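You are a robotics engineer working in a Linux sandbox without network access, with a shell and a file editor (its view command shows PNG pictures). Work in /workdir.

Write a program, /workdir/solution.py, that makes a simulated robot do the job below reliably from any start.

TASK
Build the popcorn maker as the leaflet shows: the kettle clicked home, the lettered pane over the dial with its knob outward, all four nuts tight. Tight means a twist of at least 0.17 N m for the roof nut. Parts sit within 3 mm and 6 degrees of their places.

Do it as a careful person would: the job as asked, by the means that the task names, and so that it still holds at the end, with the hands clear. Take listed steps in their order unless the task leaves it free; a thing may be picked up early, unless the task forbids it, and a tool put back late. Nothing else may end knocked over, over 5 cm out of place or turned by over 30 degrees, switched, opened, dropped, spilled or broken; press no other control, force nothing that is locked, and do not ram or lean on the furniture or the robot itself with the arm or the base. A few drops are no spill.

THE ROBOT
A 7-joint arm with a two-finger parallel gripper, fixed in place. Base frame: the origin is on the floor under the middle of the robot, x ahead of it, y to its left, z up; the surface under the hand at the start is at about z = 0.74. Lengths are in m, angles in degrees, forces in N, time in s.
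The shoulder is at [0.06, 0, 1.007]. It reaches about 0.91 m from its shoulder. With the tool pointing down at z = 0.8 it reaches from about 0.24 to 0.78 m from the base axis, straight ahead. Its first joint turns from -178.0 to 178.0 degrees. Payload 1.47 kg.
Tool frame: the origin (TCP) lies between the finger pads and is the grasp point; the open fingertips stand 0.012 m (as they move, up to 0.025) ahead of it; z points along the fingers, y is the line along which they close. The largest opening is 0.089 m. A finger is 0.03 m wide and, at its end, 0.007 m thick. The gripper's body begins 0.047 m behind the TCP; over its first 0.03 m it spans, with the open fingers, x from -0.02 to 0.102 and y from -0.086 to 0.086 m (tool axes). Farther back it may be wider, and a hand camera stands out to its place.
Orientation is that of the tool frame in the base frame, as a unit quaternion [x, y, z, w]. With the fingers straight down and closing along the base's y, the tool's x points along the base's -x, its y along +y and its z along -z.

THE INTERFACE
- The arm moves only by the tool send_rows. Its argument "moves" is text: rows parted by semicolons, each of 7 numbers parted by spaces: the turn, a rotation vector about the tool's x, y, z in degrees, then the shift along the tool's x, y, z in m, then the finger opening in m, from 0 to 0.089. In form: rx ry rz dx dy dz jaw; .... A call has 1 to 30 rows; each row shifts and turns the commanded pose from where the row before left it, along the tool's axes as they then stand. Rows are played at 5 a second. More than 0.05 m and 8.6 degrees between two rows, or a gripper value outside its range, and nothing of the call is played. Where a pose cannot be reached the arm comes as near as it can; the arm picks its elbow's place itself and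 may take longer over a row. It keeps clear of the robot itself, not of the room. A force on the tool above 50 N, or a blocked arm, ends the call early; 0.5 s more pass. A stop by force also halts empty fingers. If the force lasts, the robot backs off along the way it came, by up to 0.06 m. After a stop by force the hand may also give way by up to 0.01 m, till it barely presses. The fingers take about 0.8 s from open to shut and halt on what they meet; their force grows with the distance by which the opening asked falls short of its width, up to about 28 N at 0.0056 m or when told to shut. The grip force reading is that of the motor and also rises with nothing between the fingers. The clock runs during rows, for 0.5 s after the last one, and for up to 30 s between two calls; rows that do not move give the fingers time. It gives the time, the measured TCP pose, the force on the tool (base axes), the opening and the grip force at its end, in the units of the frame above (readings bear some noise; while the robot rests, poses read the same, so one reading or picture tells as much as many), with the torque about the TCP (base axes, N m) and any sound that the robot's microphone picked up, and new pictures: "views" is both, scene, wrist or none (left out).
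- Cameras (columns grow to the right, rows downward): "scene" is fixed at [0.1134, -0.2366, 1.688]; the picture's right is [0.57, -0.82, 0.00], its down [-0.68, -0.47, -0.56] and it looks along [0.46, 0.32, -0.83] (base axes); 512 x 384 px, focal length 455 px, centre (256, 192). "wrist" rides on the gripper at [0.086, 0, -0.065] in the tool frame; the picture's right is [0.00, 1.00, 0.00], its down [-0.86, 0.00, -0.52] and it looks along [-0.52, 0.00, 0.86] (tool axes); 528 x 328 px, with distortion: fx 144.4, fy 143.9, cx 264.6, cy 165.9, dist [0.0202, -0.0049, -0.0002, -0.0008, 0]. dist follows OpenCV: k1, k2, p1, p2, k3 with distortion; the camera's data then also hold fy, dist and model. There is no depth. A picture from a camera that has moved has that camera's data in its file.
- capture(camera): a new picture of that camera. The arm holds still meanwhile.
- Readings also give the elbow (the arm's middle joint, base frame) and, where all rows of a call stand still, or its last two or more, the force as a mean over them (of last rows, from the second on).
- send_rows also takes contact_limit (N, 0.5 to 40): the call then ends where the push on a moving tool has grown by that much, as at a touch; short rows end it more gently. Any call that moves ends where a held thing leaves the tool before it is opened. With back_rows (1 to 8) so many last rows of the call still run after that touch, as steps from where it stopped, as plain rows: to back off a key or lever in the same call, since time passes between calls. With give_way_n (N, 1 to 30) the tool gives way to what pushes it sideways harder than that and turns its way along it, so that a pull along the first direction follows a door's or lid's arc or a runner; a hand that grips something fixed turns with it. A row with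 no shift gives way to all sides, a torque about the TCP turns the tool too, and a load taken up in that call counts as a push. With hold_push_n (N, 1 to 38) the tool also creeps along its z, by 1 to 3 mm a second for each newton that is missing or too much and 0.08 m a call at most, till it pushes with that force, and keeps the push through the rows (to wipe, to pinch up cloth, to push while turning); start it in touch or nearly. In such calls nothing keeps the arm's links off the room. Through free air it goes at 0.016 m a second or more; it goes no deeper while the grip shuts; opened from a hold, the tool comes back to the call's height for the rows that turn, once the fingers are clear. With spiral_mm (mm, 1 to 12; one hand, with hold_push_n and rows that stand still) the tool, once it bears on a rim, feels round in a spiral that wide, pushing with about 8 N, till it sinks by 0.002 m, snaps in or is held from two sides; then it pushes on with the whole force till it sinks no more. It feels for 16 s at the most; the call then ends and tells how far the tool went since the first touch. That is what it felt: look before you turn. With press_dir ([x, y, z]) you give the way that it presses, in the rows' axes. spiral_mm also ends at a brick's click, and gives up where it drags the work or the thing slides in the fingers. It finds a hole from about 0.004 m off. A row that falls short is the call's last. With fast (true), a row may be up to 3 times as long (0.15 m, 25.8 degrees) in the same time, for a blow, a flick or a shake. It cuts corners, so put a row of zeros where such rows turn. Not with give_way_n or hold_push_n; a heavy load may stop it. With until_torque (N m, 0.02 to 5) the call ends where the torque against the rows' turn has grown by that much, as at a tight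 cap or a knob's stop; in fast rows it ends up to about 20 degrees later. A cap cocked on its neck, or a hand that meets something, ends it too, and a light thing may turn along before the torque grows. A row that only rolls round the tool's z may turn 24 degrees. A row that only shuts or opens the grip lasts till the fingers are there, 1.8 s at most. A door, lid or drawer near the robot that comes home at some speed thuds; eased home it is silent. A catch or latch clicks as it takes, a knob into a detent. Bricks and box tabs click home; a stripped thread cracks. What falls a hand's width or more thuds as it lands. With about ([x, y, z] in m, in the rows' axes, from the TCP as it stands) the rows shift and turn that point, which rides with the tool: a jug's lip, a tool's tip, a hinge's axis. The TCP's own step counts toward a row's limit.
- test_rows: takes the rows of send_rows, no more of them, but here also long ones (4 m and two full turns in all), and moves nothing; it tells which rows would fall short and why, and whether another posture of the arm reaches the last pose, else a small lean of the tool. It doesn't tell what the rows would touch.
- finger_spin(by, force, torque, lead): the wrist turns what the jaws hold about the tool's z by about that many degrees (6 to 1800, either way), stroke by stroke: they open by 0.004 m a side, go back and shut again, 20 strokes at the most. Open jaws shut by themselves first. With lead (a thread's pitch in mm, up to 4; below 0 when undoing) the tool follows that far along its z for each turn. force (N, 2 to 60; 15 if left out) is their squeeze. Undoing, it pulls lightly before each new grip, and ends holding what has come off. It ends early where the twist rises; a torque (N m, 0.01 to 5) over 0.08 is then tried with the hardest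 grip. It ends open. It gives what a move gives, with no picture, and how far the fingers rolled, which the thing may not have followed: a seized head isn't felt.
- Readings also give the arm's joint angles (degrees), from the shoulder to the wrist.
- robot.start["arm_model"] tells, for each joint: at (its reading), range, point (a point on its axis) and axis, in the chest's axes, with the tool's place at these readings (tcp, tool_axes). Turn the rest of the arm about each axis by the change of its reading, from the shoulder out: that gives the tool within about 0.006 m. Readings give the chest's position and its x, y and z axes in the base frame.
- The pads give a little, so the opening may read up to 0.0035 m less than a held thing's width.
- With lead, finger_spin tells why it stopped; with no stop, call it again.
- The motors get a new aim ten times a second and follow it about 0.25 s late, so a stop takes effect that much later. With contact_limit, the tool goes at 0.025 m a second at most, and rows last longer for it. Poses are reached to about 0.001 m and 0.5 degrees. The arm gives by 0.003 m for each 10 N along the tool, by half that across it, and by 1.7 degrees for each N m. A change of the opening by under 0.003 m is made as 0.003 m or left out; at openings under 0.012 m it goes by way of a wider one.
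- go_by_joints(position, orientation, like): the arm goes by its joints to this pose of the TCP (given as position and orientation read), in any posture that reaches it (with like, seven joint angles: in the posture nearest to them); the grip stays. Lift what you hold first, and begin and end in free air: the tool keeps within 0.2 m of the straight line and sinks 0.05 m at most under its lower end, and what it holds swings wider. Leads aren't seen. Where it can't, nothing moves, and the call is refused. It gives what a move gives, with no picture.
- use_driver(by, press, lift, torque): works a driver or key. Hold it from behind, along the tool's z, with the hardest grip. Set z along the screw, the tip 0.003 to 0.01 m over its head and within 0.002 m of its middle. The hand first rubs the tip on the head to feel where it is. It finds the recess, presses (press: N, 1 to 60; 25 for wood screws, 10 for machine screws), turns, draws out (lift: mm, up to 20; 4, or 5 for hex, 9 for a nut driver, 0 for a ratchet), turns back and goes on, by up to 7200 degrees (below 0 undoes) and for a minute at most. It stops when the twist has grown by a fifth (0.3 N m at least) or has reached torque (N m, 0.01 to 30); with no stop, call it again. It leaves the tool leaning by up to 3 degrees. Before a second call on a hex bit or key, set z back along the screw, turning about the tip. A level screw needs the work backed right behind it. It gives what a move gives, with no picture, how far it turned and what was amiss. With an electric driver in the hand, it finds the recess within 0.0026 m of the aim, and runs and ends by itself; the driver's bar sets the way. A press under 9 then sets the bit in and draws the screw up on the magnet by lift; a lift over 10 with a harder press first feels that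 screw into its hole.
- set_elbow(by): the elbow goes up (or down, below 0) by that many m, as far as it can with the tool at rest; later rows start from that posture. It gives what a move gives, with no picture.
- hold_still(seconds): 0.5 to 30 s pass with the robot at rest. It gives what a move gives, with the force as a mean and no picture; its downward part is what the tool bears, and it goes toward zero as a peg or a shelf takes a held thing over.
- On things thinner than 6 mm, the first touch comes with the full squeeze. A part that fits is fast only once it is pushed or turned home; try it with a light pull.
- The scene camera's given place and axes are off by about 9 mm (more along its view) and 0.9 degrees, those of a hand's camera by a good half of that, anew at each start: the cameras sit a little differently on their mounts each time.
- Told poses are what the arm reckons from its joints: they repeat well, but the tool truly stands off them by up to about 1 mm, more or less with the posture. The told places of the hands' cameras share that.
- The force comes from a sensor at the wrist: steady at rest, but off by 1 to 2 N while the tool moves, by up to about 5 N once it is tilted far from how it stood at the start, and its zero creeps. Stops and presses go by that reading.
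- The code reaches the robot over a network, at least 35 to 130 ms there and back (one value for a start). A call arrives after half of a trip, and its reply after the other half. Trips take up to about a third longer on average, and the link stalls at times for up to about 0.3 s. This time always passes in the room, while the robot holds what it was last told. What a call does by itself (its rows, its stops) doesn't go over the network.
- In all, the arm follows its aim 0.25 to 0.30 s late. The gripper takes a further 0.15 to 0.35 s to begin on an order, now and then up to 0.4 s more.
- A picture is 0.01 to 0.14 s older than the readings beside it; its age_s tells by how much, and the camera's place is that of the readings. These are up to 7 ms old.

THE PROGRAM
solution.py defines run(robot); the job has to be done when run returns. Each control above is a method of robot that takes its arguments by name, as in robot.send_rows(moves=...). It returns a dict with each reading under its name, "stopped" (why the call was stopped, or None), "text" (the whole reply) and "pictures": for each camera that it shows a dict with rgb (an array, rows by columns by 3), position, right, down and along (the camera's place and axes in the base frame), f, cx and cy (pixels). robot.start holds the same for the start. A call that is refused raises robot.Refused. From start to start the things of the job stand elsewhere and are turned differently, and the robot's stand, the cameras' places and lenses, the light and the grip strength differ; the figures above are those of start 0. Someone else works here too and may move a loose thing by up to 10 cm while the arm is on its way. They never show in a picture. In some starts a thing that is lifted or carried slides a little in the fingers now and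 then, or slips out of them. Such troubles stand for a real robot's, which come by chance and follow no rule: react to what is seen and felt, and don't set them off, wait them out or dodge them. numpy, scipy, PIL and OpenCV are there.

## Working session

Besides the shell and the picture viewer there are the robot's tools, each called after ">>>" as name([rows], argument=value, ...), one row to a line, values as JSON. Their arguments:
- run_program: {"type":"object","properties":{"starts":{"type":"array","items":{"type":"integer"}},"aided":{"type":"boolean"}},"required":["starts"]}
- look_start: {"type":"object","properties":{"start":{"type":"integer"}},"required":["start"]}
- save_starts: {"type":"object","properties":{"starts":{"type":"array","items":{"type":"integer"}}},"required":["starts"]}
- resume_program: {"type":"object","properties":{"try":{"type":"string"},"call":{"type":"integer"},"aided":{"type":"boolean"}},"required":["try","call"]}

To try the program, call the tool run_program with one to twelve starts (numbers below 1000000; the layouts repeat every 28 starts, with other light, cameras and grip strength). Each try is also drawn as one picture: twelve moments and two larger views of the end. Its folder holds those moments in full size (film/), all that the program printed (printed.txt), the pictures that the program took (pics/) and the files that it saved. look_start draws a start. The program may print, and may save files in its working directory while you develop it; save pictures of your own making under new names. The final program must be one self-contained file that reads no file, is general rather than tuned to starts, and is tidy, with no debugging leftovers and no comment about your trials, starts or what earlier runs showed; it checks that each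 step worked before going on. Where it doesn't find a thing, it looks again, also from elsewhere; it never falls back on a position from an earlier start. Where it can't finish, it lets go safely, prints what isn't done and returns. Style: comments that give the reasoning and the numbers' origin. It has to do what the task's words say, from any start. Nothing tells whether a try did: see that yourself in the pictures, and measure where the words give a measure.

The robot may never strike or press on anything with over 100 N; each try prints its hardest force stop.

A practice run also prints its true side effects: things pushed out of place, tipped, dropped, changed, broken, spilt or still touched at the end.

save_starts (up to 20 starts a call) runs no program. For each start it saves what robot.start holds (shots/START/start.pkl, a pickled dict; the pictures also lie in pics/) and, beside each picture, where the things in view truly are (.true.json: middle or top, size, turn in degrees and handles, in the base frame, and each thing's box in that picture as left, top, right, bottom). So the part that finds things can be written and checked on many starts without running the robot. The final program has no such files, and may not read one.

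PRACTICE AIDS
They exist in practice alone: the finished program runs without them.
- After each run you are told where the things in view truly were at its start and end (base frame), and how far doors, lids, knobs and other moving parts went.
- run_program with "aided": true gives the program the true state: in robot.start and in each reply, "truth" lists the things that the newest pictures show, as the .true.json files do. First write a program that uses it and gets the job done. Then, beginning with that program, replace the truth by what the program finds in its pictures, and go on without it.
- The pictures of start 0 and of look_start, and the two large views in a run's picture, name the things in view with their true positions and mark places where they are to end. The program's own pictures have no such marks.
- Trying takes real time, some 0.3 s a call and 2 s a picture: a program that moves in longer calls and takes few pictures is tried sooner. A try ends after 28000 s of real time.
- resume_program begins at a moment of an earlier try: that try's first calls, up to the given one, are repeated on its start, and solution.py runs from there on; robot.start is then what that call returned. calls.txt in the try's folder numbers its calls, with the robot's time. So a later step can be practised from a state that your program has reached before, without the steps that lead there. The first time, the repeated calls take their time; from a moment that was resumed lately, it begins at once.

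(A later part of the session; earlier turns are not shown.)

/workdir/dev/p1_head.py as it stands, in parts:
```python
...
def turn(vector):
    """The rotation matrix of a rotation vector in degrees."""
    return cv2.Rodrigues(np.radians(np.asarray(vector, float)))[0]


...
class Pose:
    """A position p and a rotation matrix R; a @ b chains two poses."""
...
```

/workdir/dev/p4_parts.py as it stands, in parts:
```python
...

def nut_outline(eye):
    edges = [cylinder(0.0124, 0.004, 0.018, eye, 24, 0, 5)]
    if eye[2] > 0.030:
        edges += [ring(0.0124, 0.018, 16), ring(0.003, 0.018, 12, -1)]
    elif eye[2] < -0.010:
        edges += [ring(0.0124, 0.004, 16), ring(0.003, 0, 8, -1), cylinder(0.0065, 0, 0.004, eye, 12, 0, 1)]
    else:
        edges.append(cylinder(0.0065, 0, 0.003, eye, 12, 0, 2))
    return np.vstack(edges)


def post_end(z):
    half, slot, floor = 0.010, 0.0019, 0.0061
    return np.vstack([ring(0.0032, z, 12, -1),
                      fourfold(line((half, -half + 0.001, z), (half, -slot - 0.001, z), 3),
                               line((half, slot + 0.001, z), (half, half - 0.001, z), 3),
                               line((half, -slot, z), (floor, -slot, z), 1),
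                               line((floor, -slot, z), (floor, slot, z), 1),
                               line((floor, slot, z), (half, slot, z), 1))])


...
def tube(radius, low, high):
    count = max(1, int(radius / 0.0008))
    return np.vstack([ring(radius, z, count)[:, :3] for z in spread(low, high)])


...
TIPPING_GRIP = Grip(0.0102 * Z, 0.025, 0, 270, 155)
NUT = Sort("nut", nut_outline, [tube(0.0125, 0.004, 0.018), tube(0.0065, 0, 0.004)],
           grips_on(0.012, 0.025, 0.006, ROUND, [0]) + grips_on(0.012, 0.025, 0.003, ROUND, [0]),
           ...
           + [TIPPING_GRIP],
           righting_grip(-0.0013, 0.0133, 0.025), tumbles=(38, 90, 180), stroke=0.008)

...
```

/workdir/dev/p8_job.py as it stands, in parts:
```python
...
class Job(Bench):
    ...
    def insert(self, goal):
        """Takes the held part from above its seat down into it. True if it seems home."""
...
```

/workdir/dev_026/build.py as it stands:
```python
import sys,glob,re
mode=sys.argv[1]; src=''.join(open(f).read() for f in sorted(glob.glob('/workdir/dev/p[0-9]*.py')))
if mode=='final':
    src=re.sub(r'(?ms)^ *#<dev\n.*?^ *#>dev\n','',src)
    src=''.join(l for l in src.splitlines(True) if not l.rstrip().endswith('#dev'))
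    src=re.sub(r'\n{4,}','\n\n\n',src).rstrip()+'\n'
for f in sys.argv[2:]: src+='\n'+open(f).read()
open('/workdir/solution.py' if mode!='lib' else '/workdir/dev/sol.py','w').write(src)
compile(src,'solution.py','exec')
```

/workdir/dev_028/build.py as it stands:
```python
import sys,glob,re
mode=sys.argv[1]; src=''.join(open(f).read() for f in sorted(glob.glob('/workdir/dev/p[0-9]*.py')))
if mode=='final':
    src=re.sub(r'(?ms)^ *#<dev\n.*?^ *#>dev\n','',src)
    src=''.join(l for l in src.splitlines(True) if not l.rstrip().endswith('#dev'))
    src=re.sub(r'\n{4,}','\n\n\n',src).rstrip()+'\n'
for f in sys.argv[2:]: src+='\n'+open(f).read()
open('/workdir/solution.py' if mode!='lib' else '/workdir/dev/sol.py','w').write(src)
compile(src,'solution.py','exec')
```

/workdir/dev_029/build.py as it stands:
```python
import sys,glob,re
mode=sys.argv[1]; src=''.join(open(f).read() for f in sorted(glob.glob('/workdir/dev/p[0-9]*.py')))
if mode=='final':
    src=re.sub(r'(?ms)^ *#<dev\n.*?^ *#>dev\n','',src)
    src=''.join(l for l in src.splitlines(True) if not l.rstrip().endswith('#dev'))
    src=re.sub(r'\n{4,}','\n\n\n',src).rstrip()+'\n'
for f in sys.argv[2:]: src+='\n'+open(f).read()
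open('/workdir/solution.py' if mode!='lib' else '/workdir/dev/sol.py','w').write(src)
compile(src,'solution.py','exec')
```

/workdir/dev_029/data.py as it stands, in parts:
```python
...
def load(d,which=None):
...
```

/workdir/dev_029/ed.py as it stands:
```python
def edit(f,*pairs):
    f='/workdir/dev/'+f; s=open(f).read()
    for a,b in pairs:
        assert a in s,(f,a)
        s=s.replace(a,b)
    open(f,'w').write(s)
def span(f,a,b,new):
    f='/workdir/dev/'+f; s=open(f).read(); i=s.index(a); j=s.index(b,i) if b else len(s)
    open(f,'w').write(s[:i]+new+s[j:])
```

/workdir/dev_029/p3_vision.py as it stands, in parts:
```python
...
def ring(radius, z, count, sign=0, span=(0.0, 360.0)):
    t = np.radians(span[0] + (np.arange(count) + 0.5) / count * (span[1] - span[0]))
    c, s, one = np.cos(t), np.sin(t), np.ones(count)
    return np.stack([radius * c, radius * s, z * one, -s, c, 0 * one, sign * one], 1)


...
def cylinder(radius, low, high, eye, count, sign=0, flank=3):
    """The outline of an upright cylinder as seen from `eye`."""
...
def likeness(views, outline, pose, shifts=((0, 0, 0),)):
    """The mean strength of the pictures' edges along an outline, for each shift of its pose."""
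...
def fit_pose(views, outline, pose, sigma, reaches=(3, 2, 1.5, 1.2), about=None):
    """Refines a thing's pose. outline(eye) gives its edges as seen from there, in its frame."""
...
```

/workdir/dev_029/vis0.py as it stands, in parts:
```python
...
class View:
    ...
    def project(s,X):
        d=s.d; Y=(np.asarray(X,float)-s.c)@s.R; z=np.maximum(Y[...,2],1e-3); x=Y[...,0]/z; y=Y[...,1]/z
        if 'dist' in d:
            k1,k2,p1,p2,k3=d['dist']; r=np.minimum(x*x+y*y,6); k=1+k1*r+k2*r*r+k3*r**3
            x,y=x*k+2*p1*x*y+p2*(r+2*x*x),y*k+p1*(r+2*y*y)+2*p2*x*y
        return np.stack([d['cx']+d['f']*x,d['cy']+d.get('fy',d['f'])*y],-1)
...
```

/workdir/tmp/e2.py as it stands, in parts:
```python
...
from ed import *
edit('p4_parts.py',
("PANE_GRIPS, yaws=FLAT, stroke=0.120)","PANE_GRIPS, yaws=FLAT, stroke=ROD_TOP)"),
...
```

>>> run_program(starts=[112,114,116,124], aided=true)

```text
start 112: the program ran to its end; ended at 1292 s after 603 calls; force stops 0; side effects: none; picture: runs/030_start112/film.png
truly, at the start (base frame, m): popcorn maker base middle [0.664, 0.09, 0.839], turned -90.0 degrees; popcorn catcher middle [0.64, 0.287, 0.76], turned -75.0 degrees; kernel stirrer middle [0.466, -0.258, 0.756], turned 106.0 degrees; kettle lid middle [0.569, -0.099, 0.759], turned 148.0 degrees; corner post middle [0.523, 0.475, 0.81], turned -90.0 degrees; corner post middle [0.523, 0.405, 0.81], turned -90.0 degrees; corner post middle [0.523, 0.335, 0.81], turned -90.0 degrees; corner post middle [0.523, 0.265, 0.81], turned -90.0 degrees; side pane middle [0.726, -0.23, 0.807], turned -90.0 degrees; side pane middle [0.661, -0.23, 0.807], turned -90.0 degrees; side pane middle [0.596, -0.23, 0.807], turned -90.0 degrees; hatch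 pane middle [0.525, -0.23, 0.807], turned -90.0 degrees; popcorn maker roof middle [0.645, 0.481, 0.767], turned -6.0 degrees; popping kettle middle [0.719, -0.095, 0.772], turned -147.0 degrees; roof nut middle [0.414, 0.098, 0.749], turned -110.0 degrees; roof nut middle [0.464, 0.008, 0.749], turned -177.0 degrees
truly, at the end (base frame, m): popcorn maker base middle [0.664, 0.09, 0.839], turned -90.0 degrees; popcorn catcher middle [0.64, 0.287, 0.76], turned -75.0 degrees; kernel stirrer middle [0.42, -0.33, 0.756], turned -57.0 degrees; kettle lid middle [0.569, -0.099, 0.759], turned 148.0 degrees; corner post middle [0.441, 0.431, 0.802], turned 15.0 degrees; corner post middle [0.523, 0.405, 0.81], turned -90.0 degrees; corner post middle [0.523, 0.335, 0.81], turned -90.0 degrees; corner post middle [0.523, 0.265, 0.81], turned -90.0 degrees; side pane middle [0.726, -0.23, 0.807], turned -90.0 degrees; side pane middle [0.661, -0.23, 0.807], turned -90.0 degrees; side pane middle [0.596, -0.23, 0.807], turned -90.0 degrees; hatch pane middle [0.53, -0.23, 0.808], turned -90.0 degrees; popcorn maker roof middle [0.645, 0.481, 0.767], turned -6.0 degrees; popping kettle middle [0.719, -0.095, 0.772], turned -147.0 degrees; roof nut middle [0.455, 0.178, 0.749], turned -108.0 degrees; roof nut middle [0.464, 0.008, 0.749], turned -177.0 degrees
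Mishap: gone.
Mishap: cannot shift.
Mishap: cannot shift.
Mishap: a part slipped out of the fingers.
True [('post', 0), ('post', 0), ('post', 0), ('post', 0), ('nut', 0), ('nut', 0), ('nut', 0), ('nut', 0), ('stirrer', 0)]

start 114: the program ran to its end; ended at 748 s after 354 calls; force stops 0; side effects: none; picture: runs/030_start114/film.png
truly, at the start (base frame, m): popcorn maker base middle [0.664, -0.06, 0.839], turned -90.0 degrees; popcorn catcher middle [0.635, 0.104, 0.76], turned -76.0 degrees; kernel stirrer middle [0.414, -0.145, 0.756], turned -92.0 degrees; kettle lid middle [0.56, -0.243, 0.759], turned 16.0 degrees; corner post middle [0.523, 0.325, 0.81], turned -90.0 degrees; corner post middle [0.523, 0.255, 0.81], turned -90.0 degrees; corner post middle [0.523, 0.185, 0.81], turned -90.0 degrees; corner post middle [0.523, 0.115, 0.81], turned -90.0 degrees; side pane middle [0.726, -0.38, 0.807], turned -90.0 degrees; side pane middle [0.661, -0.38, 0.807], turned -90.0 degrees; side pane middle [0.596, -0.38, 0.807], turned -90.0 degrees; hatch pane middle [0.525, -0.38, 0.807], turned -90.0 degrees; popcorn maker roof middle [0.663, 0.31, 0.767], turned -103.0 degrees; popping kettle middle [0.728, -0.213, 0.772], turned 158.0 degrees; roof nut middle [0.468, -0.16, 0.749], turned -46.0 degrees; roof nut middle [0.405, -0.07, 0.749], turned -68.0 degrees
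truly, at the end (base frame, m): popcorn maker base middle [0.664, -0.06, 0.839], turned -90.0 degrees; popcorn catcher middle [0.635, 0.104, 0.76], turned -76.0 degrees; kernel stirrer middle [0.424, -0.291, 0.756], turned -50.0 degrees; kettle lid middle [0.56, -0.243, 0.759], turned 16.0 degrees; corner post middle [0.44, 0.37, 0.802], turned 75.0 degrees; corner post middle [0.523, 0.255, 0.81], turned -90.0 degrees; corner post middle [0.523, 0.185, 0.81], turned -90.0 degrees; corner post middle [0.523, 0.115, 0.81], turned -90.0 degrees; side pane middle [0.726, -0.38, 0.807], turned -90.0 degrees; side pane middle [0.661, -0.38, 0.807], turned -90.0 degrees; side pane middle [0.596, -0.38, 0.807], turned -90.0 degrees; hatch pane middle [0.525, -0.38, 0.807], turned -90.0 degrees; popcorn maker roof middle [0.663, 0.31, 0.767], turned -103.0 degrees; popping kettle middle [0.728, -0.213, 0.772], turned 158.0 degrees; roof nut middle [0.38, -0.45, 0.749], turned -105.0 degrees; roof nut middle [0.405, -0.07, 0.749], turned -68.0 degrees
True [('post', 0), ('post', 0), ('post', 0), ('post', 0), ('nut', 0), ('nut', 0), ('nut', 0), ('nut', 0), ('stirrer', 0)]

start 116: the program ran to its end; ended at 889 s after 423 calls; force stops 0; side effects: none; picture: runs/030_start116/film.png
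truly, at the start (base frame, m): popcorn maker base middle [0.664, 0.04, 0.839], turned -90.0 degrees; popcorn catcher middle [0.678, 0.21, 0.76], turned -90.0 degrees; kernel stirrer middle [0.429, 0.034, 0.756], turned 175.0 degrees; kettle lid middle [0.544, -0.129, 0.761], turned -162.0 degrees; corner post middle [0.523, 0.425, 0.81], turned -90.0 degrees; corner post middle [0.523, 0.355, 0.81], turned -90.0 degrees; corner post middle [0.523, 0.285, 0.81], turned -90.0 degrees; corner post middle [0.523, 0.215, 0.81], turned -90.0 degrees; side pane middle [0.731, -0.28, 0.807], turned -90.0 degrees; side pane middle [0.666, -0.28, 0.807], turned -90.0 degrees; side pane middle [0.601, -0.28, 0.807], turned -90.0 degrees; hatch pane middle [0.525, -0.28, 0.807], turned -90.0 degrees; popcorn maker roof middle [0.668, 0.375, 0.767], turned -90.0 degrees; popping kettle middle [0.747, -0.101, 0.772], turned -70.0 degrees; roof nut middle [0.428, -0.071, 0.749], turned 23.0 degrees; roof nut middle [0.431, 0.204, 0.749], turned 88.0 degrees
truly, at the end (base frame, m): popcorn maker base middle [0.664, 0.04, 0.839], turned -90.0 degrees; popcorn catcher middle [0.678, 0.21, 0.76], turned -90.0 degrees; kernel stirrer middle [0.44, 0.33, 0.756], turned 92.0 degrees; corner post middle [0.419, 0.43, 0.802], turned 15.0 degrees; corner post middle [0.523, 0.355, 0.81], turned -90.0 degrees; corner post middle [0.523, 0.285, 0.81], turned -90.0 degrees; side pane middle [0.731, -0.28, 0.807], turned -90.0 degrees; side pane middle [0.666, -0.28, 0.807], turned -90.0 degrees; side pane middle [0.601, -0.28, 0.807], turned -90.0 degrees; hatch pane middle [0.525, -0.28, 0.807], turned -90.0 degrees; popcorn maker roof middle [0.668, 0.375, 0.767], turned -90.0 degrees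; popping kettle middle [0.747, -0.101, 0.772], turned -70.0 degrees; roof nut middle [0.428, -0.071, 0.749], turned 23.0 degrees; roof nut middle [0.399, -0.35, 0.749], turned 29.0 degrees; roof nut middle [0.433, -0.017, 0.749], turned 86.0 degrees; popcorn maker board middle [0.623, 0.04, 0.756], turned -90.0 degrees
True [('post', 0), ('post', 0), ('post', 0), ('post', 0), ('nut', 0), ('nut', 0), ('nut', 0), ('nut', 0), ('stirrer', 0)]

start 124: the program ran to its end; ended at 773 s after 368 calls; force stops 0; side effects: none; picture: runs/030_start124/film.png
truly, at the start (base frame, m): popcorn maker base middle [0.664, 0.058, 0.839], turned -90.0 degrees; popcorn catcher middle [0.633, 0.271, 0.76], turned -114.0 degrees; kernel stirrer middle [0.528, -0.029, 0.764], turned -21.0 degrees; kettle lid middle [0.589, -0.149, 0.759], turned -137.0 degrees; corner post middle [0.52, 0.442, 0.81], turned -90.0 degrees; corner post middle [0.521, 0.372, 0.81], turned -90.0 degrees; corner post middle [0.521, 0.302, 0.81], turned -90.0 degrees; corner post middle [0.522, 0.232, 0.81], turned -90.0 degrees; side pane middle [0.728, -0.262, 0.807], turned -90.0 degrees; side pane middle [0.663, -0.262, 0.807], turned -90.0 degrees; side pane middle [0.598, -0.263, 0.807], turned -90.0 degrees; hatch pane middle [0.527, -0.263, 0.807], turned -90.0 degrees; popcorn maker roof middle [0.676, 0.446, 0.767], turned -175.0 degrees; popping kettle middle [0.744, -0.155, 0.772], turned -72.0 degrees; roof nut middle [0.39, 0.075, 0.749], turned -139.0 degrees; roof nut middle [0.532, 0.152, 0.757], turned -176.0 degrees
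truly, at the end (base frame, m): popcorn maker base middle [0.664, 0.058, 0.839], turned -90.0 degrees; popcorn catcher middle [0.633, 0.271, 0.76], turned -114.0 degrees; kernel stirrer middle [0.445, 0.344, 0.747], turned -110.0 degrees; kettle lid middle [0.589, -0.149, 0.759], turned -137.0 degrees; corner post middle [0.4, 0.41, 0.802], turned 15.0 degrees; corner post middle [0.521, 0.372, 0.81], turned -90.0 degrees; corner post middle [0.521, 0.302, 0.81], turned -90.0 degrees; corner post middle [0.522, 0.232, 0.81], turned -90.0 degrees; side pane middle [0.728, -0.262, 0.807], turned -90.0 degrees; side pane middle [0.663, -0.262, 0.807], turned -90.0 degrees; side pane middle [0.598, -0.263, 0.807], turned -90.0 degrees; popcorn maker roof middle [0.676, 0.446, 0.767], turned -175.0 degrees; popping kettle middle [0.744, -0.155, 0.772], turned -72.0 degrees; roof nut middle [0.441, 0.29, 0.749], turned 0.0 degrees; popcorn maker board middle [0.623, 0.058, 0.756], turned -90.0 degrees
True [('post', 0), ('post', 0), ('post', 0), ('post', 0), ('nut', 0), ('nut', 0), ('nut', 0), ('nut', 0)]
```

```bash
cd /workdir; for s in 112 114 116 124; do echo "== $s"; grep "inspect\|=== staged\|MISHAP\|STAGE\|plan\|found nut\|found stirrer" runs/030_start$s/log.txt | sed -E 's/ +/ /g; s/\(<.*//; s/0\.([0-9]{3})[0-9]/.\1/g; s/^\[[0-9]+s c[0-9]+ /[/' | awk '/staged/{f=1} f||/inspect nut/' | cut -c1-90; done
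```

```text
== 112
[p35] inspect nut <.512 .151 .748 yaw 0.0 tilt 0.0> .700 [ 0.1 -0.3 0. ]
[p40] inspect nut <.467 -.155 .752 yaw -89.9 tilt 90.0> .630 [1. 1.5 3.1]
[p40] === staged
[p48] found nut <.412 .097 .740 yaw 0.0 tilt 0.0> .760
[p48] found nut <.386 .267 .740 yaw 0.0 tilt 0.0> .740
[p48] found nut <.463 .007 .740 yaw -0.0 tilt 0.0> .670
[p48] found stirrer <.432 -.341 .746 yaw 115.2 tilt 90.0> .540
[p48] found nut <.456 -.155 .740 yaw -0.0 tilt 0.0> .470
[p51] inspect post <.308 .323 .750 yaw 93.6 tilt 90.0> .660 [-1. -1.6 0. ]
[p54] inspect nut <.429 .092 .752 yaw -90.5 tilt 90.0> .020 [ 7.8 -4.5 3.4]
[p54] MISHAP gone
[p62] found nut <.453 .176 .740 yaw 0.0 tilt 0.0> .740
[p62] found nut <.387 .266 .740 yaw -0.0 tilt 0.0> .710
[p62] found nut <.463 .007 .740 yaw 0.0 tilt 0.0> .630
[p62] found stirrer <.432 -.339 .746 yaw 111.3 tilt 90.0> .550
[p62] found nut <.462 -.157 .744 yaw -109.8 tilt 35.8> .330
[p65] inspect post <.308 .323 .750 yaw 93.6 tilt 90.0> .670 [-0.8 -1.4 0. ]
[p68] inspect nut <.453 .176 .740 yaw 0.0 tilt 0.0> .740 [ 0. -0.4 0. ]
[p71] inspect nut <.385 .265 .740 yaw -0.0 tilt 0.0> .800 [-1.1 -0.8 0. ]
[p74] inspect nut <.463 .007 .740 yaw -0.0 tilt 0.0> .790 [-0.5 -0.3 0. ]
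[p77] inspect stirrer <.432 -.341 .746 yaw 112.0 tilt 90.0> .650 [ 0.7 -1.3 0. ]
[p80] inspect nut <.467 -.155 .752 yaw -90.2 tilt 90.0> .660 [ 0.4 -0.1 0.4]
[p80] plan post <.308 .323 .750 yaw 93.6 tilt 90.0> inf None
[p80] plan post <.432 .330 .750 yaw 93.6 tilt 90.0> inf None
[p80] plan post <.308 .323 .750 yaw 93.6 tilt 90.0> .380 
[p86] inspect post <.337 .414 .750 yaw 44.0 tilt 90.0> .700 [ 0. -0.3 -0.1]
[p86] plan post <.337 .414 .750 yaw 44.0 tilt 90.0> inf None
[p86] plan post <.423 .325 .750 yaw 44.0 tilt 90.0> inf None
[p86] plan post <.337 .414 .750 yaw 44.0 tilt 90.0> .420 
[p92] inspect post <.365 .430 .750 yaw 13.9 tilt 90.0> .720 [ 0.3 -0.2 -0.2]
[p92] plan post <.365 .430 .750 yaw 13.9 tilt 90.0> 5.0000 
[p95] plan stirrer <.432 -.341 .746 yaw 112.0 tilt 90.0> inf None
[p95] plan stirrer <.432 -.341 .746 yaw 112.0 tilt 90.0> 1.4100 
[p101] inspect stirrer <.417 -.346 .746 yaw 168.0 tilt 90.0> .620 [ 0. 0. -0.7]
[p101] plan stirrer <.417 -.346 .746 yaw 168.0 tilt 90.0> 6.3100 
[p107] inspect stirrer <.418 -.330 .740 yaw 121.3 tilt 0.0> .720 [-1.5 0.4 -0.4]
[p107] plan nut <.467 -.155 .752 yaw -90.2 tilt 90.0> inf None
[p107] plan nut <.467 -.155 .752 yaw -90.2 tilt 90.0> inf None
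[p107] MISHAP cannot shift
[p115] found nut <.463 .007 .740 yaw 0.0 tilt 0.0> .770
[p115] found nut <.386 .266 .740 yaw 0.0 tilt 0.0> .730
[p115] found nut <.453 .176 .740 yaw -0.0 tilt 0.0> .650
[p115] found stirrer <.418 -.328 .740 yaw 115.8 tilt 0.0> .540
[p115] found nut <.463 -.143 .752 yaw -26.9 tilt 90.0> .320
[p118] inspect nut <.463 .007 .740 yaw 0.0 tilt 0.0> .810 [-0.4 -0.1 0. ]
[p121] inspect nut <.385 .266 .740 yaw -0.0 tilt 0.0> .800 [-0.4 -0.6 0. ]
[p124] inspect nut <.454 .176 .740 yaw -0.0 tilt 0.0> .730 [ 0.1 -0.4 0. ]
[p127] inspect stirrer <.418 -.330 .740 yaw 121.9 tilt 0.0> .700 [-0.1 -1.3 0. ]
[p130] inspect nut <.467 -.155 .752 yaw -90.0 tilt 90.0> .670 [-0.9 -3.9 0. ]
[p130] plan nut <.467 -.155 .752 yaw -90.0 tilt 90.0> inf None
[p130] plan nut <.467 -.155 .752 yaw -90.0 tilt 90.0> inf None
[p130] MISHAP cannot shift
[p138] found nut <.453 .177 .740 yaw 0.0 tilt 0.0> .750
[p138] found nut <.386 .267 .740 yaw 0.0 tilt 0.0> .730
[p138] found nut <.463 .008 .740 yaw -0.0 tilt 0.0> .660
[p138] found stirrer <.419 -.328 .740 yaw 119.5 tilt 0.0> .490
[p138] found nut <.456 -.156 .740 yaw -0.0 tilt 0.0> .470
[p141] inspect nut <.454 .176 .740 yaw -0.0 tilt 0.0> .730 [ 0.1 -0.5 0. ]
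[p144] inspect nut <.386 .265 .740 yaw 0.0 tilt 0.0> .800 [-0.4 -1.3 0. ]
[p147] inspect nut <.463 .007 .740 yaw -0.0 tilt 0.0> .800 [-0.3 -0.5 0. ]
[p150] inspect stirrer <.418 -.329 .740 yaw 122.4 tilt 0.0> .720 [-0.5 -0.7 0. ]
[p153] inspect nut <.467 -.155 .752 yaw -90.5 tilt 90.0> .670 [2.2 0.3 3.4]
[p153] plan nut <.467 -.155 .752 yaw -90.5 tilt 90.0> inf None
[p153] plan nut <.467 -.155 .752 yaw -90.5 tilt 90.0> 4.8300 
[p159] inspect nut <.382 -.237 .752 yaw -0.1 tilt 90.0> .590 [2.7 3.6 0.2]
[p159] plan nut <.382 -.237 .752 yaw -0.1 tilt 90.0> 6.3300 
[p165] inspect nut <.439 -.290 .758 yaw -0.0 tilt 180.0> .690 [-0.5 -0.7 1.7]
[p165] plan nut <.439 -.290 .758 yaw -30.0 tilt 180.0> inf None
[p165] plan nut <.439 -.290 .758 yaw -30.0 tilt 180.0> 6.2200 
[p167] MISHAP a part slipped out of the fingers
[p175] found nut <.454 .177 .740 yaw 0.0 tilt 0.0> .770
[p175] found nut <.387 .266 .740 yaw -0.0 tilt 0.0> .710
[p175] found nut <.438 -.294 .758 yaw 0.0 tilt 180.0> .650
[p175] found nut <.463 .007 .740 yaw 0.0 tilt 0.0> .630
[p175] found stirrer <.418 -.328 .740 yaw 118.1 tilt 0.0> .440
[p178] inspect nut <.454 .176 .740 yaw -0.0 tilt 0.0> .730 [-0.2 -0.4 0. ]
[p181] inspect nut <.385 .265 .740 yaw -0.0 tilt 0.0> .800 [-1.2 -0.7 0. ]
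[p184] inspect nut <.439 -.295 .758 yaw -0.0 tilt 180.0> .690 [ 0.6 -0.6 0. ]
[p187] inspect nut <.463 .007 .740 yaw -0.0 tilt 0.0> .810 [-0.7 -0.3 0. ]
[p190] inspect stirrer <.418 -.329 .740 yaw 122.3 tilt 0.0> .600 [ 0.1 -0.3 0. ]
[p190] plan nut <.439 -.295 .758 yaw -30.0 tilt 180.0> inf None
[p190] plan nut <.439 -.295 .758 yaw -30.0 tilt 180.0> 6.3000 
[p196] inspect nut <.385 -.261 .752 yaw -34.9 tilt 90.0> .660 [ 0.1 0.9 -3.4]
[p196] plan nut <.385 -.261 .752 yaw -34.9 tilt 90.0> 6.3400 
[p202] inspect nut <.439 -.284 .740 yaw -0.0 tilt 0.0> .750 [-1.2 5.9 3.1]
== 114
[p35] inspect nut <.461 .188 .740 yaw -0.0 tilt 0.0> .570 [-0.4 1.4 -3.4]
[p40] inspect nut <.467 -.159 .740 yaw -0.0 tilt 0.0> .730 [-0.9 -0.3 0. ]
[p46] inspect nut <.372 -.394 .752 yaw 135.5 tilt 90.0> .560 [ 1.6 5. -0.9]
[p46] === staged
[p54] found nut <.405 -.069 .740 yaw 0.0 tilt 0.0> .670
[p54] found nut <.373 -.390 .741 yaw 109.0 tilt 33.4> .590
[p54] found nut <.466 -.026 .740 yaw -0.0 tilt 0.0> .560
[p54] found nut <.433 -.018 .752 yaw 103.0 tilt 90.0> .440
[p54] found stirrer <.424 -.291 .740 yaw 117.9 tilt 0.0> .380
[p57] inspect post <.309 .301 .750 yaw 94.5 tilt 90.0> .670 [-0.8 -0.1 0. ]
[p60] inspect nut <.404 -.068 .740 yaw 0.0 tilt 0.0> .750 [-1. 0.9 0. ]
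[p63] inspect nut <.371 -.394 .752 yaw 134.0 tilt 90.0> .550 [-0.5 -0.1 3.6]
[p66] inspect nut <.466 -.026 .740 yaw 0.0 tilt 0.0> .640 [-0.4 0.2 0. ]
[p69] inspect nut <.443 -.016 .740 yaw 0.0 tilt 0.0> .470 [ 0.6 0.2 -3.4]
[p72] inspect stirrer <.423 -.291 .740 yaw 134.5 tilt 0.0> .630 [-0.9 0.4 0. ]
[p72] plan post <.309 .301 .750 yaw 94.5 tilt 90.0> inf None
[p72] plan post <.432 .311 .750 yaw 94.5 tilt 90.0> inf None
[p72] plan post <.309 .301 .750 yaw 94.5 tilt 90.0> .380 
[p78] inspect post <.346 .301 .750 yaw 33.4 tilt 90.0> .660 [-0.4 -0.4 0.2]
[p78] plan post <.346 .301 .750 yaw 33.4 tilt 90.0> inf None
[p78] plan post <.414 .198 .750 yaw 33.4 tilt 90.0> inf None
[p78] plan post <.346 .301 .750 yaw 33.4 tilt 90.0> .430 
[p84] inspect post <.364 .430 .750 yaw 14.3 tilt 90.0> .690 [0.5 0.5 0.5]
[p84] plan post <.364 .430 .750 yaw 14.3 tilt 90.0> 5.1900 
[p87] plan nut <.371 -.394 .752 yaw 134.0 tilt 90.0> inf None
[p87] plan nut <.371 -.394 .752 yaw 134.0 tilt 90.0> .430 
[p93] inspect nut <.380 -.257 .752 yaw 179.6 tilt 90.0> .600 [ 0.1 1.2 -0.2]
[p93] plan nut <.380 -.257 .752 yaw 179.6 tilt 90.0> inf None
[p93] plan nut <.380 -.257 .752 yaw 179.6 tilt 90.0> .120 
[p99] inspect nut <.380 -.258 .752 yaw -179.6 tilt 90.0> .590 [0. 0.1 0. ]
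[p99] plan nut <.380 -.258 .752 yaw -179.6 tilt 90.0> inf None
[p99] plan nut <.380 -.258 .752 yaw -179.6 tilt 90.0> .120 
[p105] inspect nut <.379 -.257 .752 yaw 177.5 tilt 90.0> .620 [-0.1 1.7 0.2]
[p105] plan nut <.379 -.257 .752 yaw 177.5 tilt 90.0> 5.9200 
[p111] inspect nut <.380 -.448 .740 yaw 0.0 tilt 0.0> .710 [0.1 2.1 0.4]
== 116
[p35] inspect nut <.511 .044 .748 yaw 0.0 tilt 0.0> .750 [0.6 0.4 0. ]
[p40] inspect nut <.444 .210 .752 yaw -75.7 tilt 90.0> .030 [4.3 4.3 3.4]
[p51] inspect nut <.402 .299 .740 yaw -0.0 tilt 0.0> .790 [0.3 1.1 0. ]
[p57] inspect nut <.386 .284 .752 yaw -141.8 tilt 90.0> .620 [-1.3 3.9 -0.9]
[p57] === staged
[p65] found nut <.427 -.071 .740 yaw 0.0 tilt 0.0> .780
[p65] found nut <.432 -.017 .740 yaw 0.0 tilt 0.0> .760
[p65] found nut <.453 .058 .740 yaw -0.0 tilt 0.0> .590
[p65] found nut <.373 .301 .752 yaw 34.9 tilt 90.0> .510
[p65] found stirrer <.369 .317 .746 yaw -166.3 tilt 90.0> .440
[p68] inspect post <.315 .392 .750 yaw 109.9 tilt 90.0> .660 [0.9 1.1 0. ]
[p71] inspect nut <.427 -.071 .740 yaw 0.0 tilt 0.0> .790 [0.4 0.7 0. ]
[p74] inspect nut <.433 -.017 .740 yaw 0.0 tilt 0.0> .800 [0.8 0.3 0. ]
[p77] inspect nut <.448 .069 .752 yaw 27.9 tilt 90.0> .650 [-0.3 2.7 3.4]
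[p80] inspect nut <.386 .284 .752 yaw -143.1 tilt 90.0> .620 [ 2.6 -2.3 0. ]
[p83] inspect stirrer <.369 .317 .746 yaw -162.1 tilt 90.0> .610 [-0.5 0.2 0. ]
[p83] plan post <.315 .392 .750 yaw 109.9 tilt 90.0> inf None
[p83] plan post <.432 .434 .750 yaw 109.9 tilt 90.0> inf None
[p83] plan post <.315 .392 .750 yaw 109.9 tilt 90.0> .380 
[p89] inspect post <.351 .245 .750 yaw 26.6 tilt 90.0> .710 [-0.2 0. -0.2]
[p89] plan post <.351 .245 .750 yaw 26.6 tilt 90.0> inf None
[p89] plan post <.406 .134 .750 yaw 26.6 tilt 90.0> inf None
[p89] plan post <.351 .245 .750 yaw 26.6 tilt 90.0> .440 
[p95] inspect post <.383 .251 .750 yaw -3.4 tilt 90.0> .690 [ 0. -0.9 -0.3]
[p95] plan post <.383 .251 .750 yaw -3.4 tilt 90.0> 5.0300 
[p98] plan nut <.448 .069 .752 yaw 27.9 tilt 90.0> inf None
[p98] plan nut <.448 .069 .752 yaw 27.9 tilt 90.0> .540 
[p104] inspect nut <.427 -.284 .752 yaw -35.1 tilt 90.0> .640 [ 2.2 -1.9 -0.3]
[p104] plan nut <.427 -.284 .752 yaw -35.1 tilt 90.0> 5.9800 
[p110] inspect nut <.560 -.189 .748 yaw 0.0 tilt 0.0> .740 [-0.4 -0.2 -0.2]
[p110] plan nut <.386 .284 .752 yaw -143.1 tilt 90.0> inf None
[p110] plan nut <.386 .284 .752 yaw -143.1 tilt 90.0> 2.4700 
[p116] inspect nut <.400 .179 .752 yaw -9.8 tilt 90.0> .650 [-1.1 -0.6 0.1]
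[p116] plan nut <.400 .179 .752 yaw -9.8 tilt 90.0> inf None
[p116] plan nut <.400 .179 .752 yaw -9.8 tilt 90.0> .120 
[p122] inspect nut <.401 -.238 .752 yaw 178.5 tilt 90.0> .640 [ 0.1 0.4 -0.1]
[p122] plan nut <.401 -.238 .752 yaw 178.5 tilt 90.0> 7.9700 
[p128] inspect nut <.399 -.350 .740 yaw -0.0 tilt 0.0> .760 [-1.5 -0.4 -0.4]
[p128] plan stirrer <.369 .317 .746 yaw -162.1 tilt 90.0> 8.4100 
[p134] inspect stirrer <.439 .329 .740 yaw 91.6 tilt 0.0> .700 [-1.6 0. 0.8]
== 124
[p35] inspect nut <.532 .152 .748 yaw 0.0 tilt 0.0> .750 [ 0.1 -0.3 0. ]
[p40] inspect nut <.417 -.218 .740 yaw -0.0 tilt 0.0> .780 [-0.3 -0.5 0. ]
[p46] inspect nut <.419 -.219 .752 yaw 154.4 tilt 90.0> .670 [ 5.4 2.8 -0.9]
[p46] === staged
[p54] found nut <.390 .075 .740 yaw -0.0 tilt 0.0> .750
[p54] found nut <.444 .141 .740 yaw 0.0 tilt 0.0> .700
[p54] found nut <.419 -.218 .752 yaw 151.6 tilt 90.0> .570
[p54] found nut <.471 .115 .758 yaw 0.0 tilt 180.0> .430
[p57] inspect post <.376 .228 .750 yaw 157.1 tilt 90.0> .660 [-0.6 -0.8 0. ]
[p60] inspect nut <.390 .074 .740 yaw -0.0 tilt 0.0> .720 [-0.2 -1. 0. ]
[p63] inspect nut <.444 .140 .740 yaw -0.0 tilt 0.0> .690 [-0.4 -0.7 0. ]
[p66] inspect nut <.419 -.218 .752 yaw 151.9 tilt 90.0> .630 [-0.5 0.1 0. ]
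[p69] inspect nut <.461 .119 .752 yaw 68.2 tilt 90.0> .530 [-1.2 0.4 3.4]
[p69] plan post <.376 .228 .750 yaw 157.1 tilt 90.0> inf None
[p69] plan post <.424 .342 .750 yaw 157.1 tilt 90.0> inf None
[p69] plan post <.376 .228 .750 yaw 157.1 tilt 90.0> .370 
[p75] inspect post <.359 .396 .750 yaw 40.9 tilt 90.0> .620 [ 0.4 -0.8 -0.3]
[p75] plan post <.359 .396 .750 yaw 40.9 tilt 90.0> inf None
[p75] plan post <.441 .302 .750 yaw 40.9 tilt 90.0> inf None
[p75] plan post <.359 .396 .750 yaw 40.9 tilt 90.0> .420 
[p81] inspect post <.388 .410 .750 yaw 10.9 tilt 90.0> .670 [ 0.2 -0.1 -0.1]
[p81] plan post <.388 .410 .750 yaw 10.9 tilt 90.0> 5.1500 
[p84] plan nut <.419 -.218 .752 yaw 151.9 tilt 90.0> inf None
[p84] plan nut <.419 -.218 .752 yaw 151.9 tilt 90.0> .480 
[p90] inspect nut <.418 -.338 .752 yaw 172.4 tilt 90.0> .630 [0. 0.2 0. ]
[p90] plan nut <.418 -.338 .752 yaw 172.4 tilt 90.0> 5.9000 
[p96] inspect nut <.521 -.326 .752 yaw -71.2 tilt 36.4> .610 [ -3.5 2.3 -10. ]
[p96] plan nut <.521 -.326 .752 yaw -71.2 tilt 36.4> 1.8600 
[p102] inspect nut <.380 -.330 .740 yaw -0.0 tilt 0.0> .770 [ 0.4 -0.5 1.2]
[p102] plan nut <.461 .119 .752 yaw 68.2 tilt 90.0> inf None
[p102] plan nut <.461 .119 .752 yaw 68.2 tilt 90.0> .720 
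[p108] inspect nut <.383 .183 .752 yaw -153.3 tilt 90.0> .630 [-0.3 1.6 -0.1]
[p108] plan nut <.383 .183 .752 yaw -153.3 tilt 90.0> 6.3400 
[p114] inspect nut <.441 .290 .740 yaw -0.0 tilt 0.0> .800 [ 1.3 -0.3 -0.7]
```

```bash
cd /workdir && grep -B1 "inspect nut" runs/030_start112/log.txt | grep -A1 "p165\|p184\|p202" | cut -c1-200; cat dev/data.py | head -50; cat tmp/t2.py
```

```text
[1065s c490 p165]    rec [('nut', 0.69, 180, 0), ('nut', 0.61, 0, 0), ('nut', 0.51, 35, -91), ('nut', 0.49, 31, 91), ('nut', 0.48, 90, 122), ('nut', 0.48, 90, -118)]
[1065s c490 p165] inspect nut <0.4399 -0.2902 0.7580 yaw -0.0 tilt 180.0> 0.6900 [-0.5 -0.7  1.7]
--
--
[1179s c541 p184]    rec [('nut', 0.69, 180, 0), ('nut', 0.64, 0, 0), ('nut', 0.55, 29, -121), ('nut', 0.53, 30, -150), ('nut', 0.49, 90, 109), ('nut', 0.48, 90, -131)]
[1179s c541 p184] inspect nut <0.4394 -0.2953 0.7580 yaw -0.0 tilt 180.0> 0.6900 [ 0.6 -0.6  0. ]
--
--
[1292s c603 p202]    rec [('nut', 0.75, 0, 0), ('nut', 0.6, 180, 0), ('nut', 0.55, 39, 119), ('nut', 0.56, 38, 89), ('nut', 0.51, 90, 31), ('nut', 0.51, 90, 61)]
[1292s c603 p202] inspect nut <0.4394 -0.2842 0.7400 yaw -0.0 tilt 0.0> 0.7500 [-1.2  5.9  3.1]
import sys,glob,json,os; sys.path.insert(0,'/workdir/dev')
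from sol import *
from sol import _DEV
_DEV['on']=False
def load(d,which=None):
    d=glob.glob(f'/workdir/runs/{d}*')[0] if not d.startswith('/') else d
    fs=sorted(glob.glob(d+'/pics/*wrist.png'))[1:]; meta=[json.loads(l) for l in open(d+'/pics.txt')]
    out=[]
    for k,(f,m) in enumerate(zip(fs,meta)):
        if which is not None and k+1 not in which: continue
        p=json.load(open(f[:-4]+'.json')); p['rgb']=cv2.imread(f)[...,::-1]
        v=View(p,np.array(m['tcp']),m['gap'],np.array(m['mount'])); v.number=m['n']; v.meta=m; out.append(v)
    return out
def truth(start):
    seen=[]
    for c in ['scene','wrist']:
        for t in json.load(open(f'/workdir/shots/{start%28}/pics/000_{c}.true.json'))['things']:
            if not any(s['name']==t['name'] and s['centre']==t['centre'] for s in seen): seen.append(t)
    return seen
def true_base(start):
    t=[t for t in truth(start) if 'base' in t['name']][0]; p=upright([*t['centre'][:2],.798],t['yaw']-90); return p+-0.004*p.R[:,0]
def fix_mount(views,base):
    m=np.zeros(6)
    for n,re in((64,(10,8,6,4,3)),(None,(2,1.5,1.2))):
        E=placed(base_outline(None)[:n],base)
        x,q=fit_edges(lambda x,f:[(v.mount_at(m+x),E) for v in views],[.01,.01,.01,1,1,1],re); m=m+x
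    for v in views: v.mount_at(m)
    return m,q
def montage(n=6,f='/workdir/tmp/a.png'):
    ims=_DEV.pop('ims'); n=min(n,len(ims))
    while len(ims)%n: ims.append(np.zeros_like(ims[0]))
    cv2.imwrite(f,np.vstack([np.hstack(ims[i:i+n]) for i in range(0,len(ims),n)]))
S17=[112,114,116,117,118,119,121,123,125,128,132,138]
import sys; sys.path.insert(0,'/workdir/dev')
from data import *
import sol,re,time
L=[]; sol.log=lambda *a:L.append(a)
def floor_of(st):
    T=truth(st); post=[t for t in T if 'post' in t['name']]; fl=Floor.__new__(Floor); fl.pose=Pose((post[0]['centre'][0]+.0995,np.mean([t['centre'][1] for t in post])-.28,MAT)); return fl
if __name__=='__main__':
  for run in sys.argv[1:]:
    st=int(run[9:]); fl=floor_of(st)
    for l in open(f'/workdir/runs/{run}/log.txt'):
        m=re.match(r'\[\d+s c\d+ p(\d+)\] inspect (nut|stirrer) <([\d.-]+) ([\d.-]+) [\d.]+ yaw (\S+) tilt (\S+)> (\S+)',l)
        if not m or float(m[7])<.4: continue
        p=int(m[1]); V=load(run,range(p-2,p+1)); pos=np.array([float(m[3]),float(m[4]),0]); tilt=float(m[6])
        pos=Pose(pos,turn(float(m[5])*Z)@turn(tilt*X))(NUT.middle) if m[2]=='nut' else pos
        t0=time.time(); s,part=recognise(V,SMALL,pos*(1,1,0)+(.001,-.002,0),fl)
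        print(st,p,m[2],m[6],'->',sorted(L[-1][1],key=lambda r:-r[1])[:3],f'{time.time()-t0:.1f}s')
```

```bash
cd /workdir && cat > tmp/n1.py <<'E'
import sys; sys.path.insert(0,'/workdir/dev')
from data import *
ims=[]
for run,p,pos in (('030_start112',165,(.4399,-.2902,.749)),('030_start112',184,(.4394,-.2953,.749)),('030_start112',202,(.4394,-.2842,.749))):
    for v in load(run,range(p-2,p+1)):
        c=v.project([pos])[0]; s=6
        M=np.array([[s,0,130-s*c[0]],[0,s,130-s*c[1]]])
        ims.append(cv2.warpAffine(v.rgb[...,::-1].astype(np.uint8).copy(),M,(260,260),flags=cv2.INTER_CUBIC))
cv2.imwrite('tmp/a.png',np.vstack([np.hstack(ims[i:i+3]) for i in (0,3,6)]))
E
python3 dev/build.py lib && python3 tmp/n1.py
```

```text
(no output)
```

View /workdir/tmp/a.png

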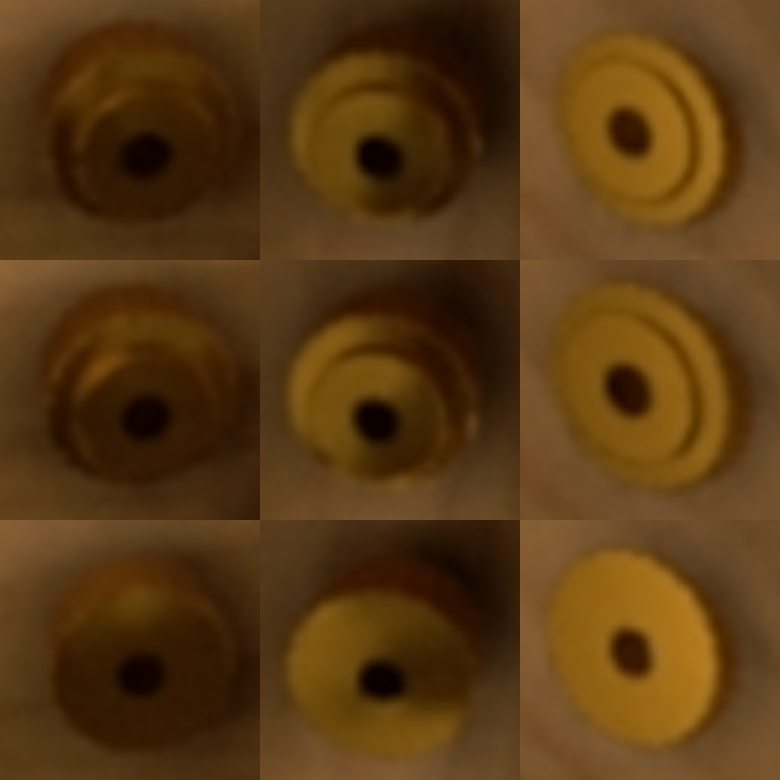

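```bash
cd /workdir && cat > tmp/n2.py <<'E'
import sys; sys.path.insert(0,'/workdir/dev')
from data import *
for run,p,pose in (('030_start112',165,Pose((.4399,-.2902,.758),turn(180*X))),('030_start112',184,Pose((.4394,-.2953,.758),turn(180*X))),
  ('030_start112',196,Pose((.385,-.261,.7525),turn(-34.9*Z)@turn(90*X))),('030_start112',153,Pose((.467,-.155,.7525),turn(-90.5*Z)@turn(90*X))),('030_start116',116,Pose((.400,.179,.7525),turn(-9.8*Z)@turn(90*X))),('030_start124',90,Pose((.418,-.338,.7525),turn(172.4*Z)@turn(90*X)))):
    V=load(run,range(p-2,p+1))
    pose,_=fit_pose(V,nut_outline,pose,(.002,.002,0.001,0,0,3))
    print(p,pose)
    for h in (0.003,0.004,0.005):
        print(' ',h,np.round([likeness(V,lambda eye:np.vstack([cylinder(r,0,h,eye,16,0,1)]) if eye[2]>-0.01 else np.vstack([ring(r,0,16),cylinder(r,0,h,eye,16,0,1)]),pose)[0] for r in np.arange(.006,.0111,.0005)],2))
E
python3 tmp/n2.py
```

```text
165 <0.4400 -0.2903 0.7571 yaw 0.0 tilt 180.0>
  0.003 [0.12 0.15 0.2  0.28 0.35 0.4  0.47 0.51 0.49 0.47 0.48]
  0.004 [0.14 0.16 0.2  0.28 0.35 0.41 0.46 0.49 0.47 0.48 0.5 ]
  0.005 [0.16 0.17 0.2  0.28 0.36 0.41 0.45 0.46 0.46 0.49 0.51]
184 <0.4393 -0.2954 0.7577 yaw 0.0 tilt 180.0>
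  0.003 [0.12 0.15 0.23 0.34 0.39 0.41 0.46 0.52 0.5  0.46 0.46]
  0.004 [0.14 0.16 0.23 0.32 0.38 0.41 0.46 0.51 0.48 0.46 0.47]
  0.005 [0.16 0.17 0.22 0.32 0.37 0.4  0.45 0.49 0.48 0.47 0.48]
196 <0.3857 -0.2618 0.7525 yaw -35.8 tilt 90.0>
  0.003 [0.25 0.25 0.25 0.24 0.24 0.23 0.21 0.18 0.16 0.13 0.12]
  0.004 [0.26 0.26 0.25 0.28 0.3  0.3  0.29 0.26 0.22 0.2  0.2 ]
  0.005 [0.13 0.13 0.14 0.18 0.22 0.23 0.23 0.22 0.18 0.16 0.16]
153 <0.4674 -0.1560 0.7522 yaw -90.8 tilt 90.0>
  0.003 [0.18 0.19 0.18 0.21 0.22 0.21 0.19 0.14 0.09 0.07 0.08]
  0.004 [0.27 0.3  0.3  0.33 0.34 0.33 0.31 0.25 0.19 0.13 0.15]
  0.005 [0.25 0.27 0.25 0.28 0.31 0.31 0.28 0.22 0.17 0.11 0.11]
116 <0.4004 0.1796 0.7520 yaw -7.5 tilt 90.0>
  0.003 [-0.05 -0.01  0.06  0.13  0.2   0.22  0.21  0.15  0.08 -0.01 -0.07]
  0.004 [-0.    0.03  0.1   0.17  0.22  0.21  0.18  0.14  0.08  0.01 -0.02]
  0.005 [0.02 0.07 0.14 0.19 0.21 0.21 0.21 0.17 0.12 0.07 0.03]
90 <0.4187 -0.3381 0.7512 yaw 170.9 tilt 90.0>
  0.003 [-0.03  0.02  0.11  0.19  0.24  0.26  0.22  0.16  0.09  0.03 -0.03]
  0.004 [-0.02  0.03  0.12  0.22  0.29  0.29  0.24  0.18  0.09  0.04  0.01]
  0.005 [0.05 0.09 0.18 0.26 0.31 0.31 0.26 0.18 0.11 0.05 0.02]
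```

```bash
cd /workdir && python3 - <<'E'
import sys; sys.path.insert(0,'dev')
from ed import *
span('p4_parts.py','def nut_outline','def post_end','''def nut_outline(eye):
    """A knurled head on a narrower collar."""
    edges = [cylinder(0.0124, 0.0035, 0.018, eye, 24, 0, 5)]
    if eye[2] > 0.030:
        edges += [ring(0.0124, 0.018, 16), ring(0.003, 0.018, 12, -1)]
    elif eye[2] < -0.010:
        edges += [ring(0.0124, 0.0035, 12), ring(0.003, 0, 8, -1),
                  cylinder(0.009, 0, 0.0035, eye, 16, 0, 1)]
    else:
        edges.append(cylinder(0.009, 0, 0.003, eye, 12, 0, 2))
    return np.vstack(edges)


''')
edit('p4_parts.py',("[tube(0.0125, 0.004, 0.018), tube(0.0065, 0, 0.004)]","[tube(0.0125, 0.0035, 0.018), tube(0.009, 0, 0.0035)]"),("tumbles=(38, 90, 180)","tumbles=(44, 90, 180)"))
E
python3 dev/build.py lib; (python3 tmp/t2.py 030_start112 030_start114 029_start223 > tmp/o1.txt & python3 tmp/t2.py 030_start116 030_start124 029_start199 029_start203 029_start209 > tmp/o2.txt; wait); cat tmp/o1.txt tmp/o2.txt | grep " nut " | sed "s/'nut', //g; s/[(),]//g" | awk '{print $1,$2,$4,"|",$6,$7,"|",$9,$10}' | tr -d '[' | paste - - - 
```

```text
112 35 0.0 | 0.7 0 | 0.56 180	112 40 90.0 | 0.6 90 | 0.55 0	112 68 0.0 | 0.74 0 | 0.52 180
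112 71 0.0 | 0.79 0 | 0.61 180	112 74 0.0 | 0.79 0 | 0.59 44	112 80 90.0 | 0.62 90 | 0.56 90
112 118 0.0 | 0.81 0 | 0.6 45	112 121 0.0 | 0.8 0 | 0.6 180	112 124 0.0 | 0.73 0 | 0.55 180
112 130 90.0 | 0.64 90 | 0.57 90	112 141 0.0 | 0.73 0 | 0.51 41	112 144 0.0 | 0.8 0 | 0.6 180
112 147 0.0 | 0.8 0 | 0.6 44	112 153 90.0 | 0.65 90 | 0.58 90	112 159 90.0 | 0.59 90 | 0.57 90
112 165 180.0 | 0.71 180 | 0.62 0	112 178 0.0 | 0.73 0 | 0.53 42	112 181 0.0 | 0.8 0 | 0.6 180
112 184 180.0 | 0.7 180 | 0.62 0	112 187 0.0 | 0.81 0 | 0.58 45	112 196 90.0 | 0.65 90 | 0.57 0
112 202 0.0 | 0.74 0 | 0.61 180	114 35 0.0 | 0.56 0 | 0.56 90	114 40 0.0 | 0.73 0 | 0.7 2
114 46 90.0 | 0.51 90 | 0.5 90	114 60 0.0 | 0.74 0 | 0.56 180	114 63 90.0 | 0.54 90 | 0.51 90
114 66 0.0 | 0.64 0 | 0.62 4	114 69 0.0 | 0.46 0 | 0.45 90	114 93 90.0 | 0.61 90 | 0.57 90
114 99 90.0 | 0.57 90 | 0.56 90	114 105 90.0 | 0.59 90 | 0.57 90	114 111 0.0 | 0.72 0 | 0.55 180
223 17 90.0 | 0.57 90 | 0.54 180	223 104 0.0 | 0.69 0 | 0.65 180	223 114 0.0 | 0.63 0 | 0.61 180
223 140 0.0 | 0.67 0 | 0.62 180	223 146 0.0 | 0.71 0 | 0.64 180	223 152 90.0 | 0.58 90 | 0.52 90
223 158 180.0 | 0.68 180 | 0.68 0	223 164 90.0 | 0.49 90 | 0.48 90	223 168 90.0 | 0.51 90 | 0.46 90
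116 35 0.0 | 0.75 0 | 0.56 180	116 51 0.0 | 0.78 0 | 0.58 180	116 57 90.0 | 0.61 90 | 0.54 90
116 71 0.0 | 0.78 0 | 0.56 42	116 74 0.0 | 0.79 0 | 0.58 41	116 77 90.0 | 0.65 90 | 0.54 0
116 80 90.0 | 0.6 90 | 0.59 90	116 104 90.0 | 0.64 90 | 0.52 0	116 110 0.0 | 0.74 0 | 0.62 180
116 116 90.0 | 0.64 90 | 0.64 90	116 122 90.0 | 0.63 90 | 0.57 90	116 128 0.0 | 0.76 0 | 0.56 43
124 35 0.0 | 0.75 0 | 0.67 180	124 40 0.0 | 0.78 0 | 0.63 180	124 46 90.0 | 0.65 90 | 0.52 0
124 60 0.0 | 0.72 0 | 0.52 42	124 63 0.0 | 0.69 0 | 0.48 180	124 66 90.0 | 0.66 90 | 0.53 90
124 69 90.0 | 0.48 90 | 0.46 43	124 90 90.0 | 0.63 90 | 0.63 90	124 96 36.4 | 0.61 38 | 0.6 37
124 102 0.0 | 0.76 0 | 0.6 180	124 108 90.0 | 0.62 90 | 0.6 90	124 114 0.0 | 0.8 0 | 0.64 180
199 17 0.0 | 0.65 0 | 0.62 2	199 20 0.0 | 0.71 0 | 0.61 180	199 26 90.0 | 0.59 90 | 0.56 0
199 111 90.0 | 0.6 90 | 0.57 90	199 117 0.0 | 0.68 0 | 0.56 180	199 123 0.0 | 0.69 0 | 0.65 6
199 129 0.0 | 0.76 0 | 0.62 180	199 135 0.0 | 0.7 0 | 0.58 180	203 17 0.0 | 0.7 0 | 0.57 180
203 23 0.0 | 0.7 0 | 0.59 39	203 29 0.0 | 0.27 0 | 0.24 180	203 117 0.0 | 'sti' 0.06 | -12 0.05
203 134 0.0 | 'sti' 0.06 | 63 'sti'	203 140 0.0 | 'sti' 0.2 | -91 'sti'	203 159 0.0 | 0.52 0 | 0.48 90
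203 174 0.0 | 'sti' 0.03 | -103 'sti'	209 17 0.0 | 0.78 0 | 0.58 180	209 20 0.0 | 0.72 0 | 0.53 180
209 37 0.0 | 0.78 0 | 0.58 43	209 40 0.0 | 0.71 0 | 0.54 180	209 145 90.0 | 0.6 90 | 0.55 90
209 148 0.0 | 0.8 0 | 0.59 180	209 154 90.0 | 0.58 90 | 0.57 90	209 157 0.0 | 0.79 0 | 0.57 41
209 163 90.0 | 0.57 90 | 0.53 90	209 166 0.0 | 0.73 0 | 0.54 180	209 173 90.0 | 0.58 90 | 0.58 90
209 176 90.0 | 0.58 90 | 0.58 90	209 187 90.0 | 0.59 90 | 0.56 90	209 198 90.0 | 0.6 90 | 0.6 90
209 209 90.0 | 0.58 90 | 0.58 90		
```

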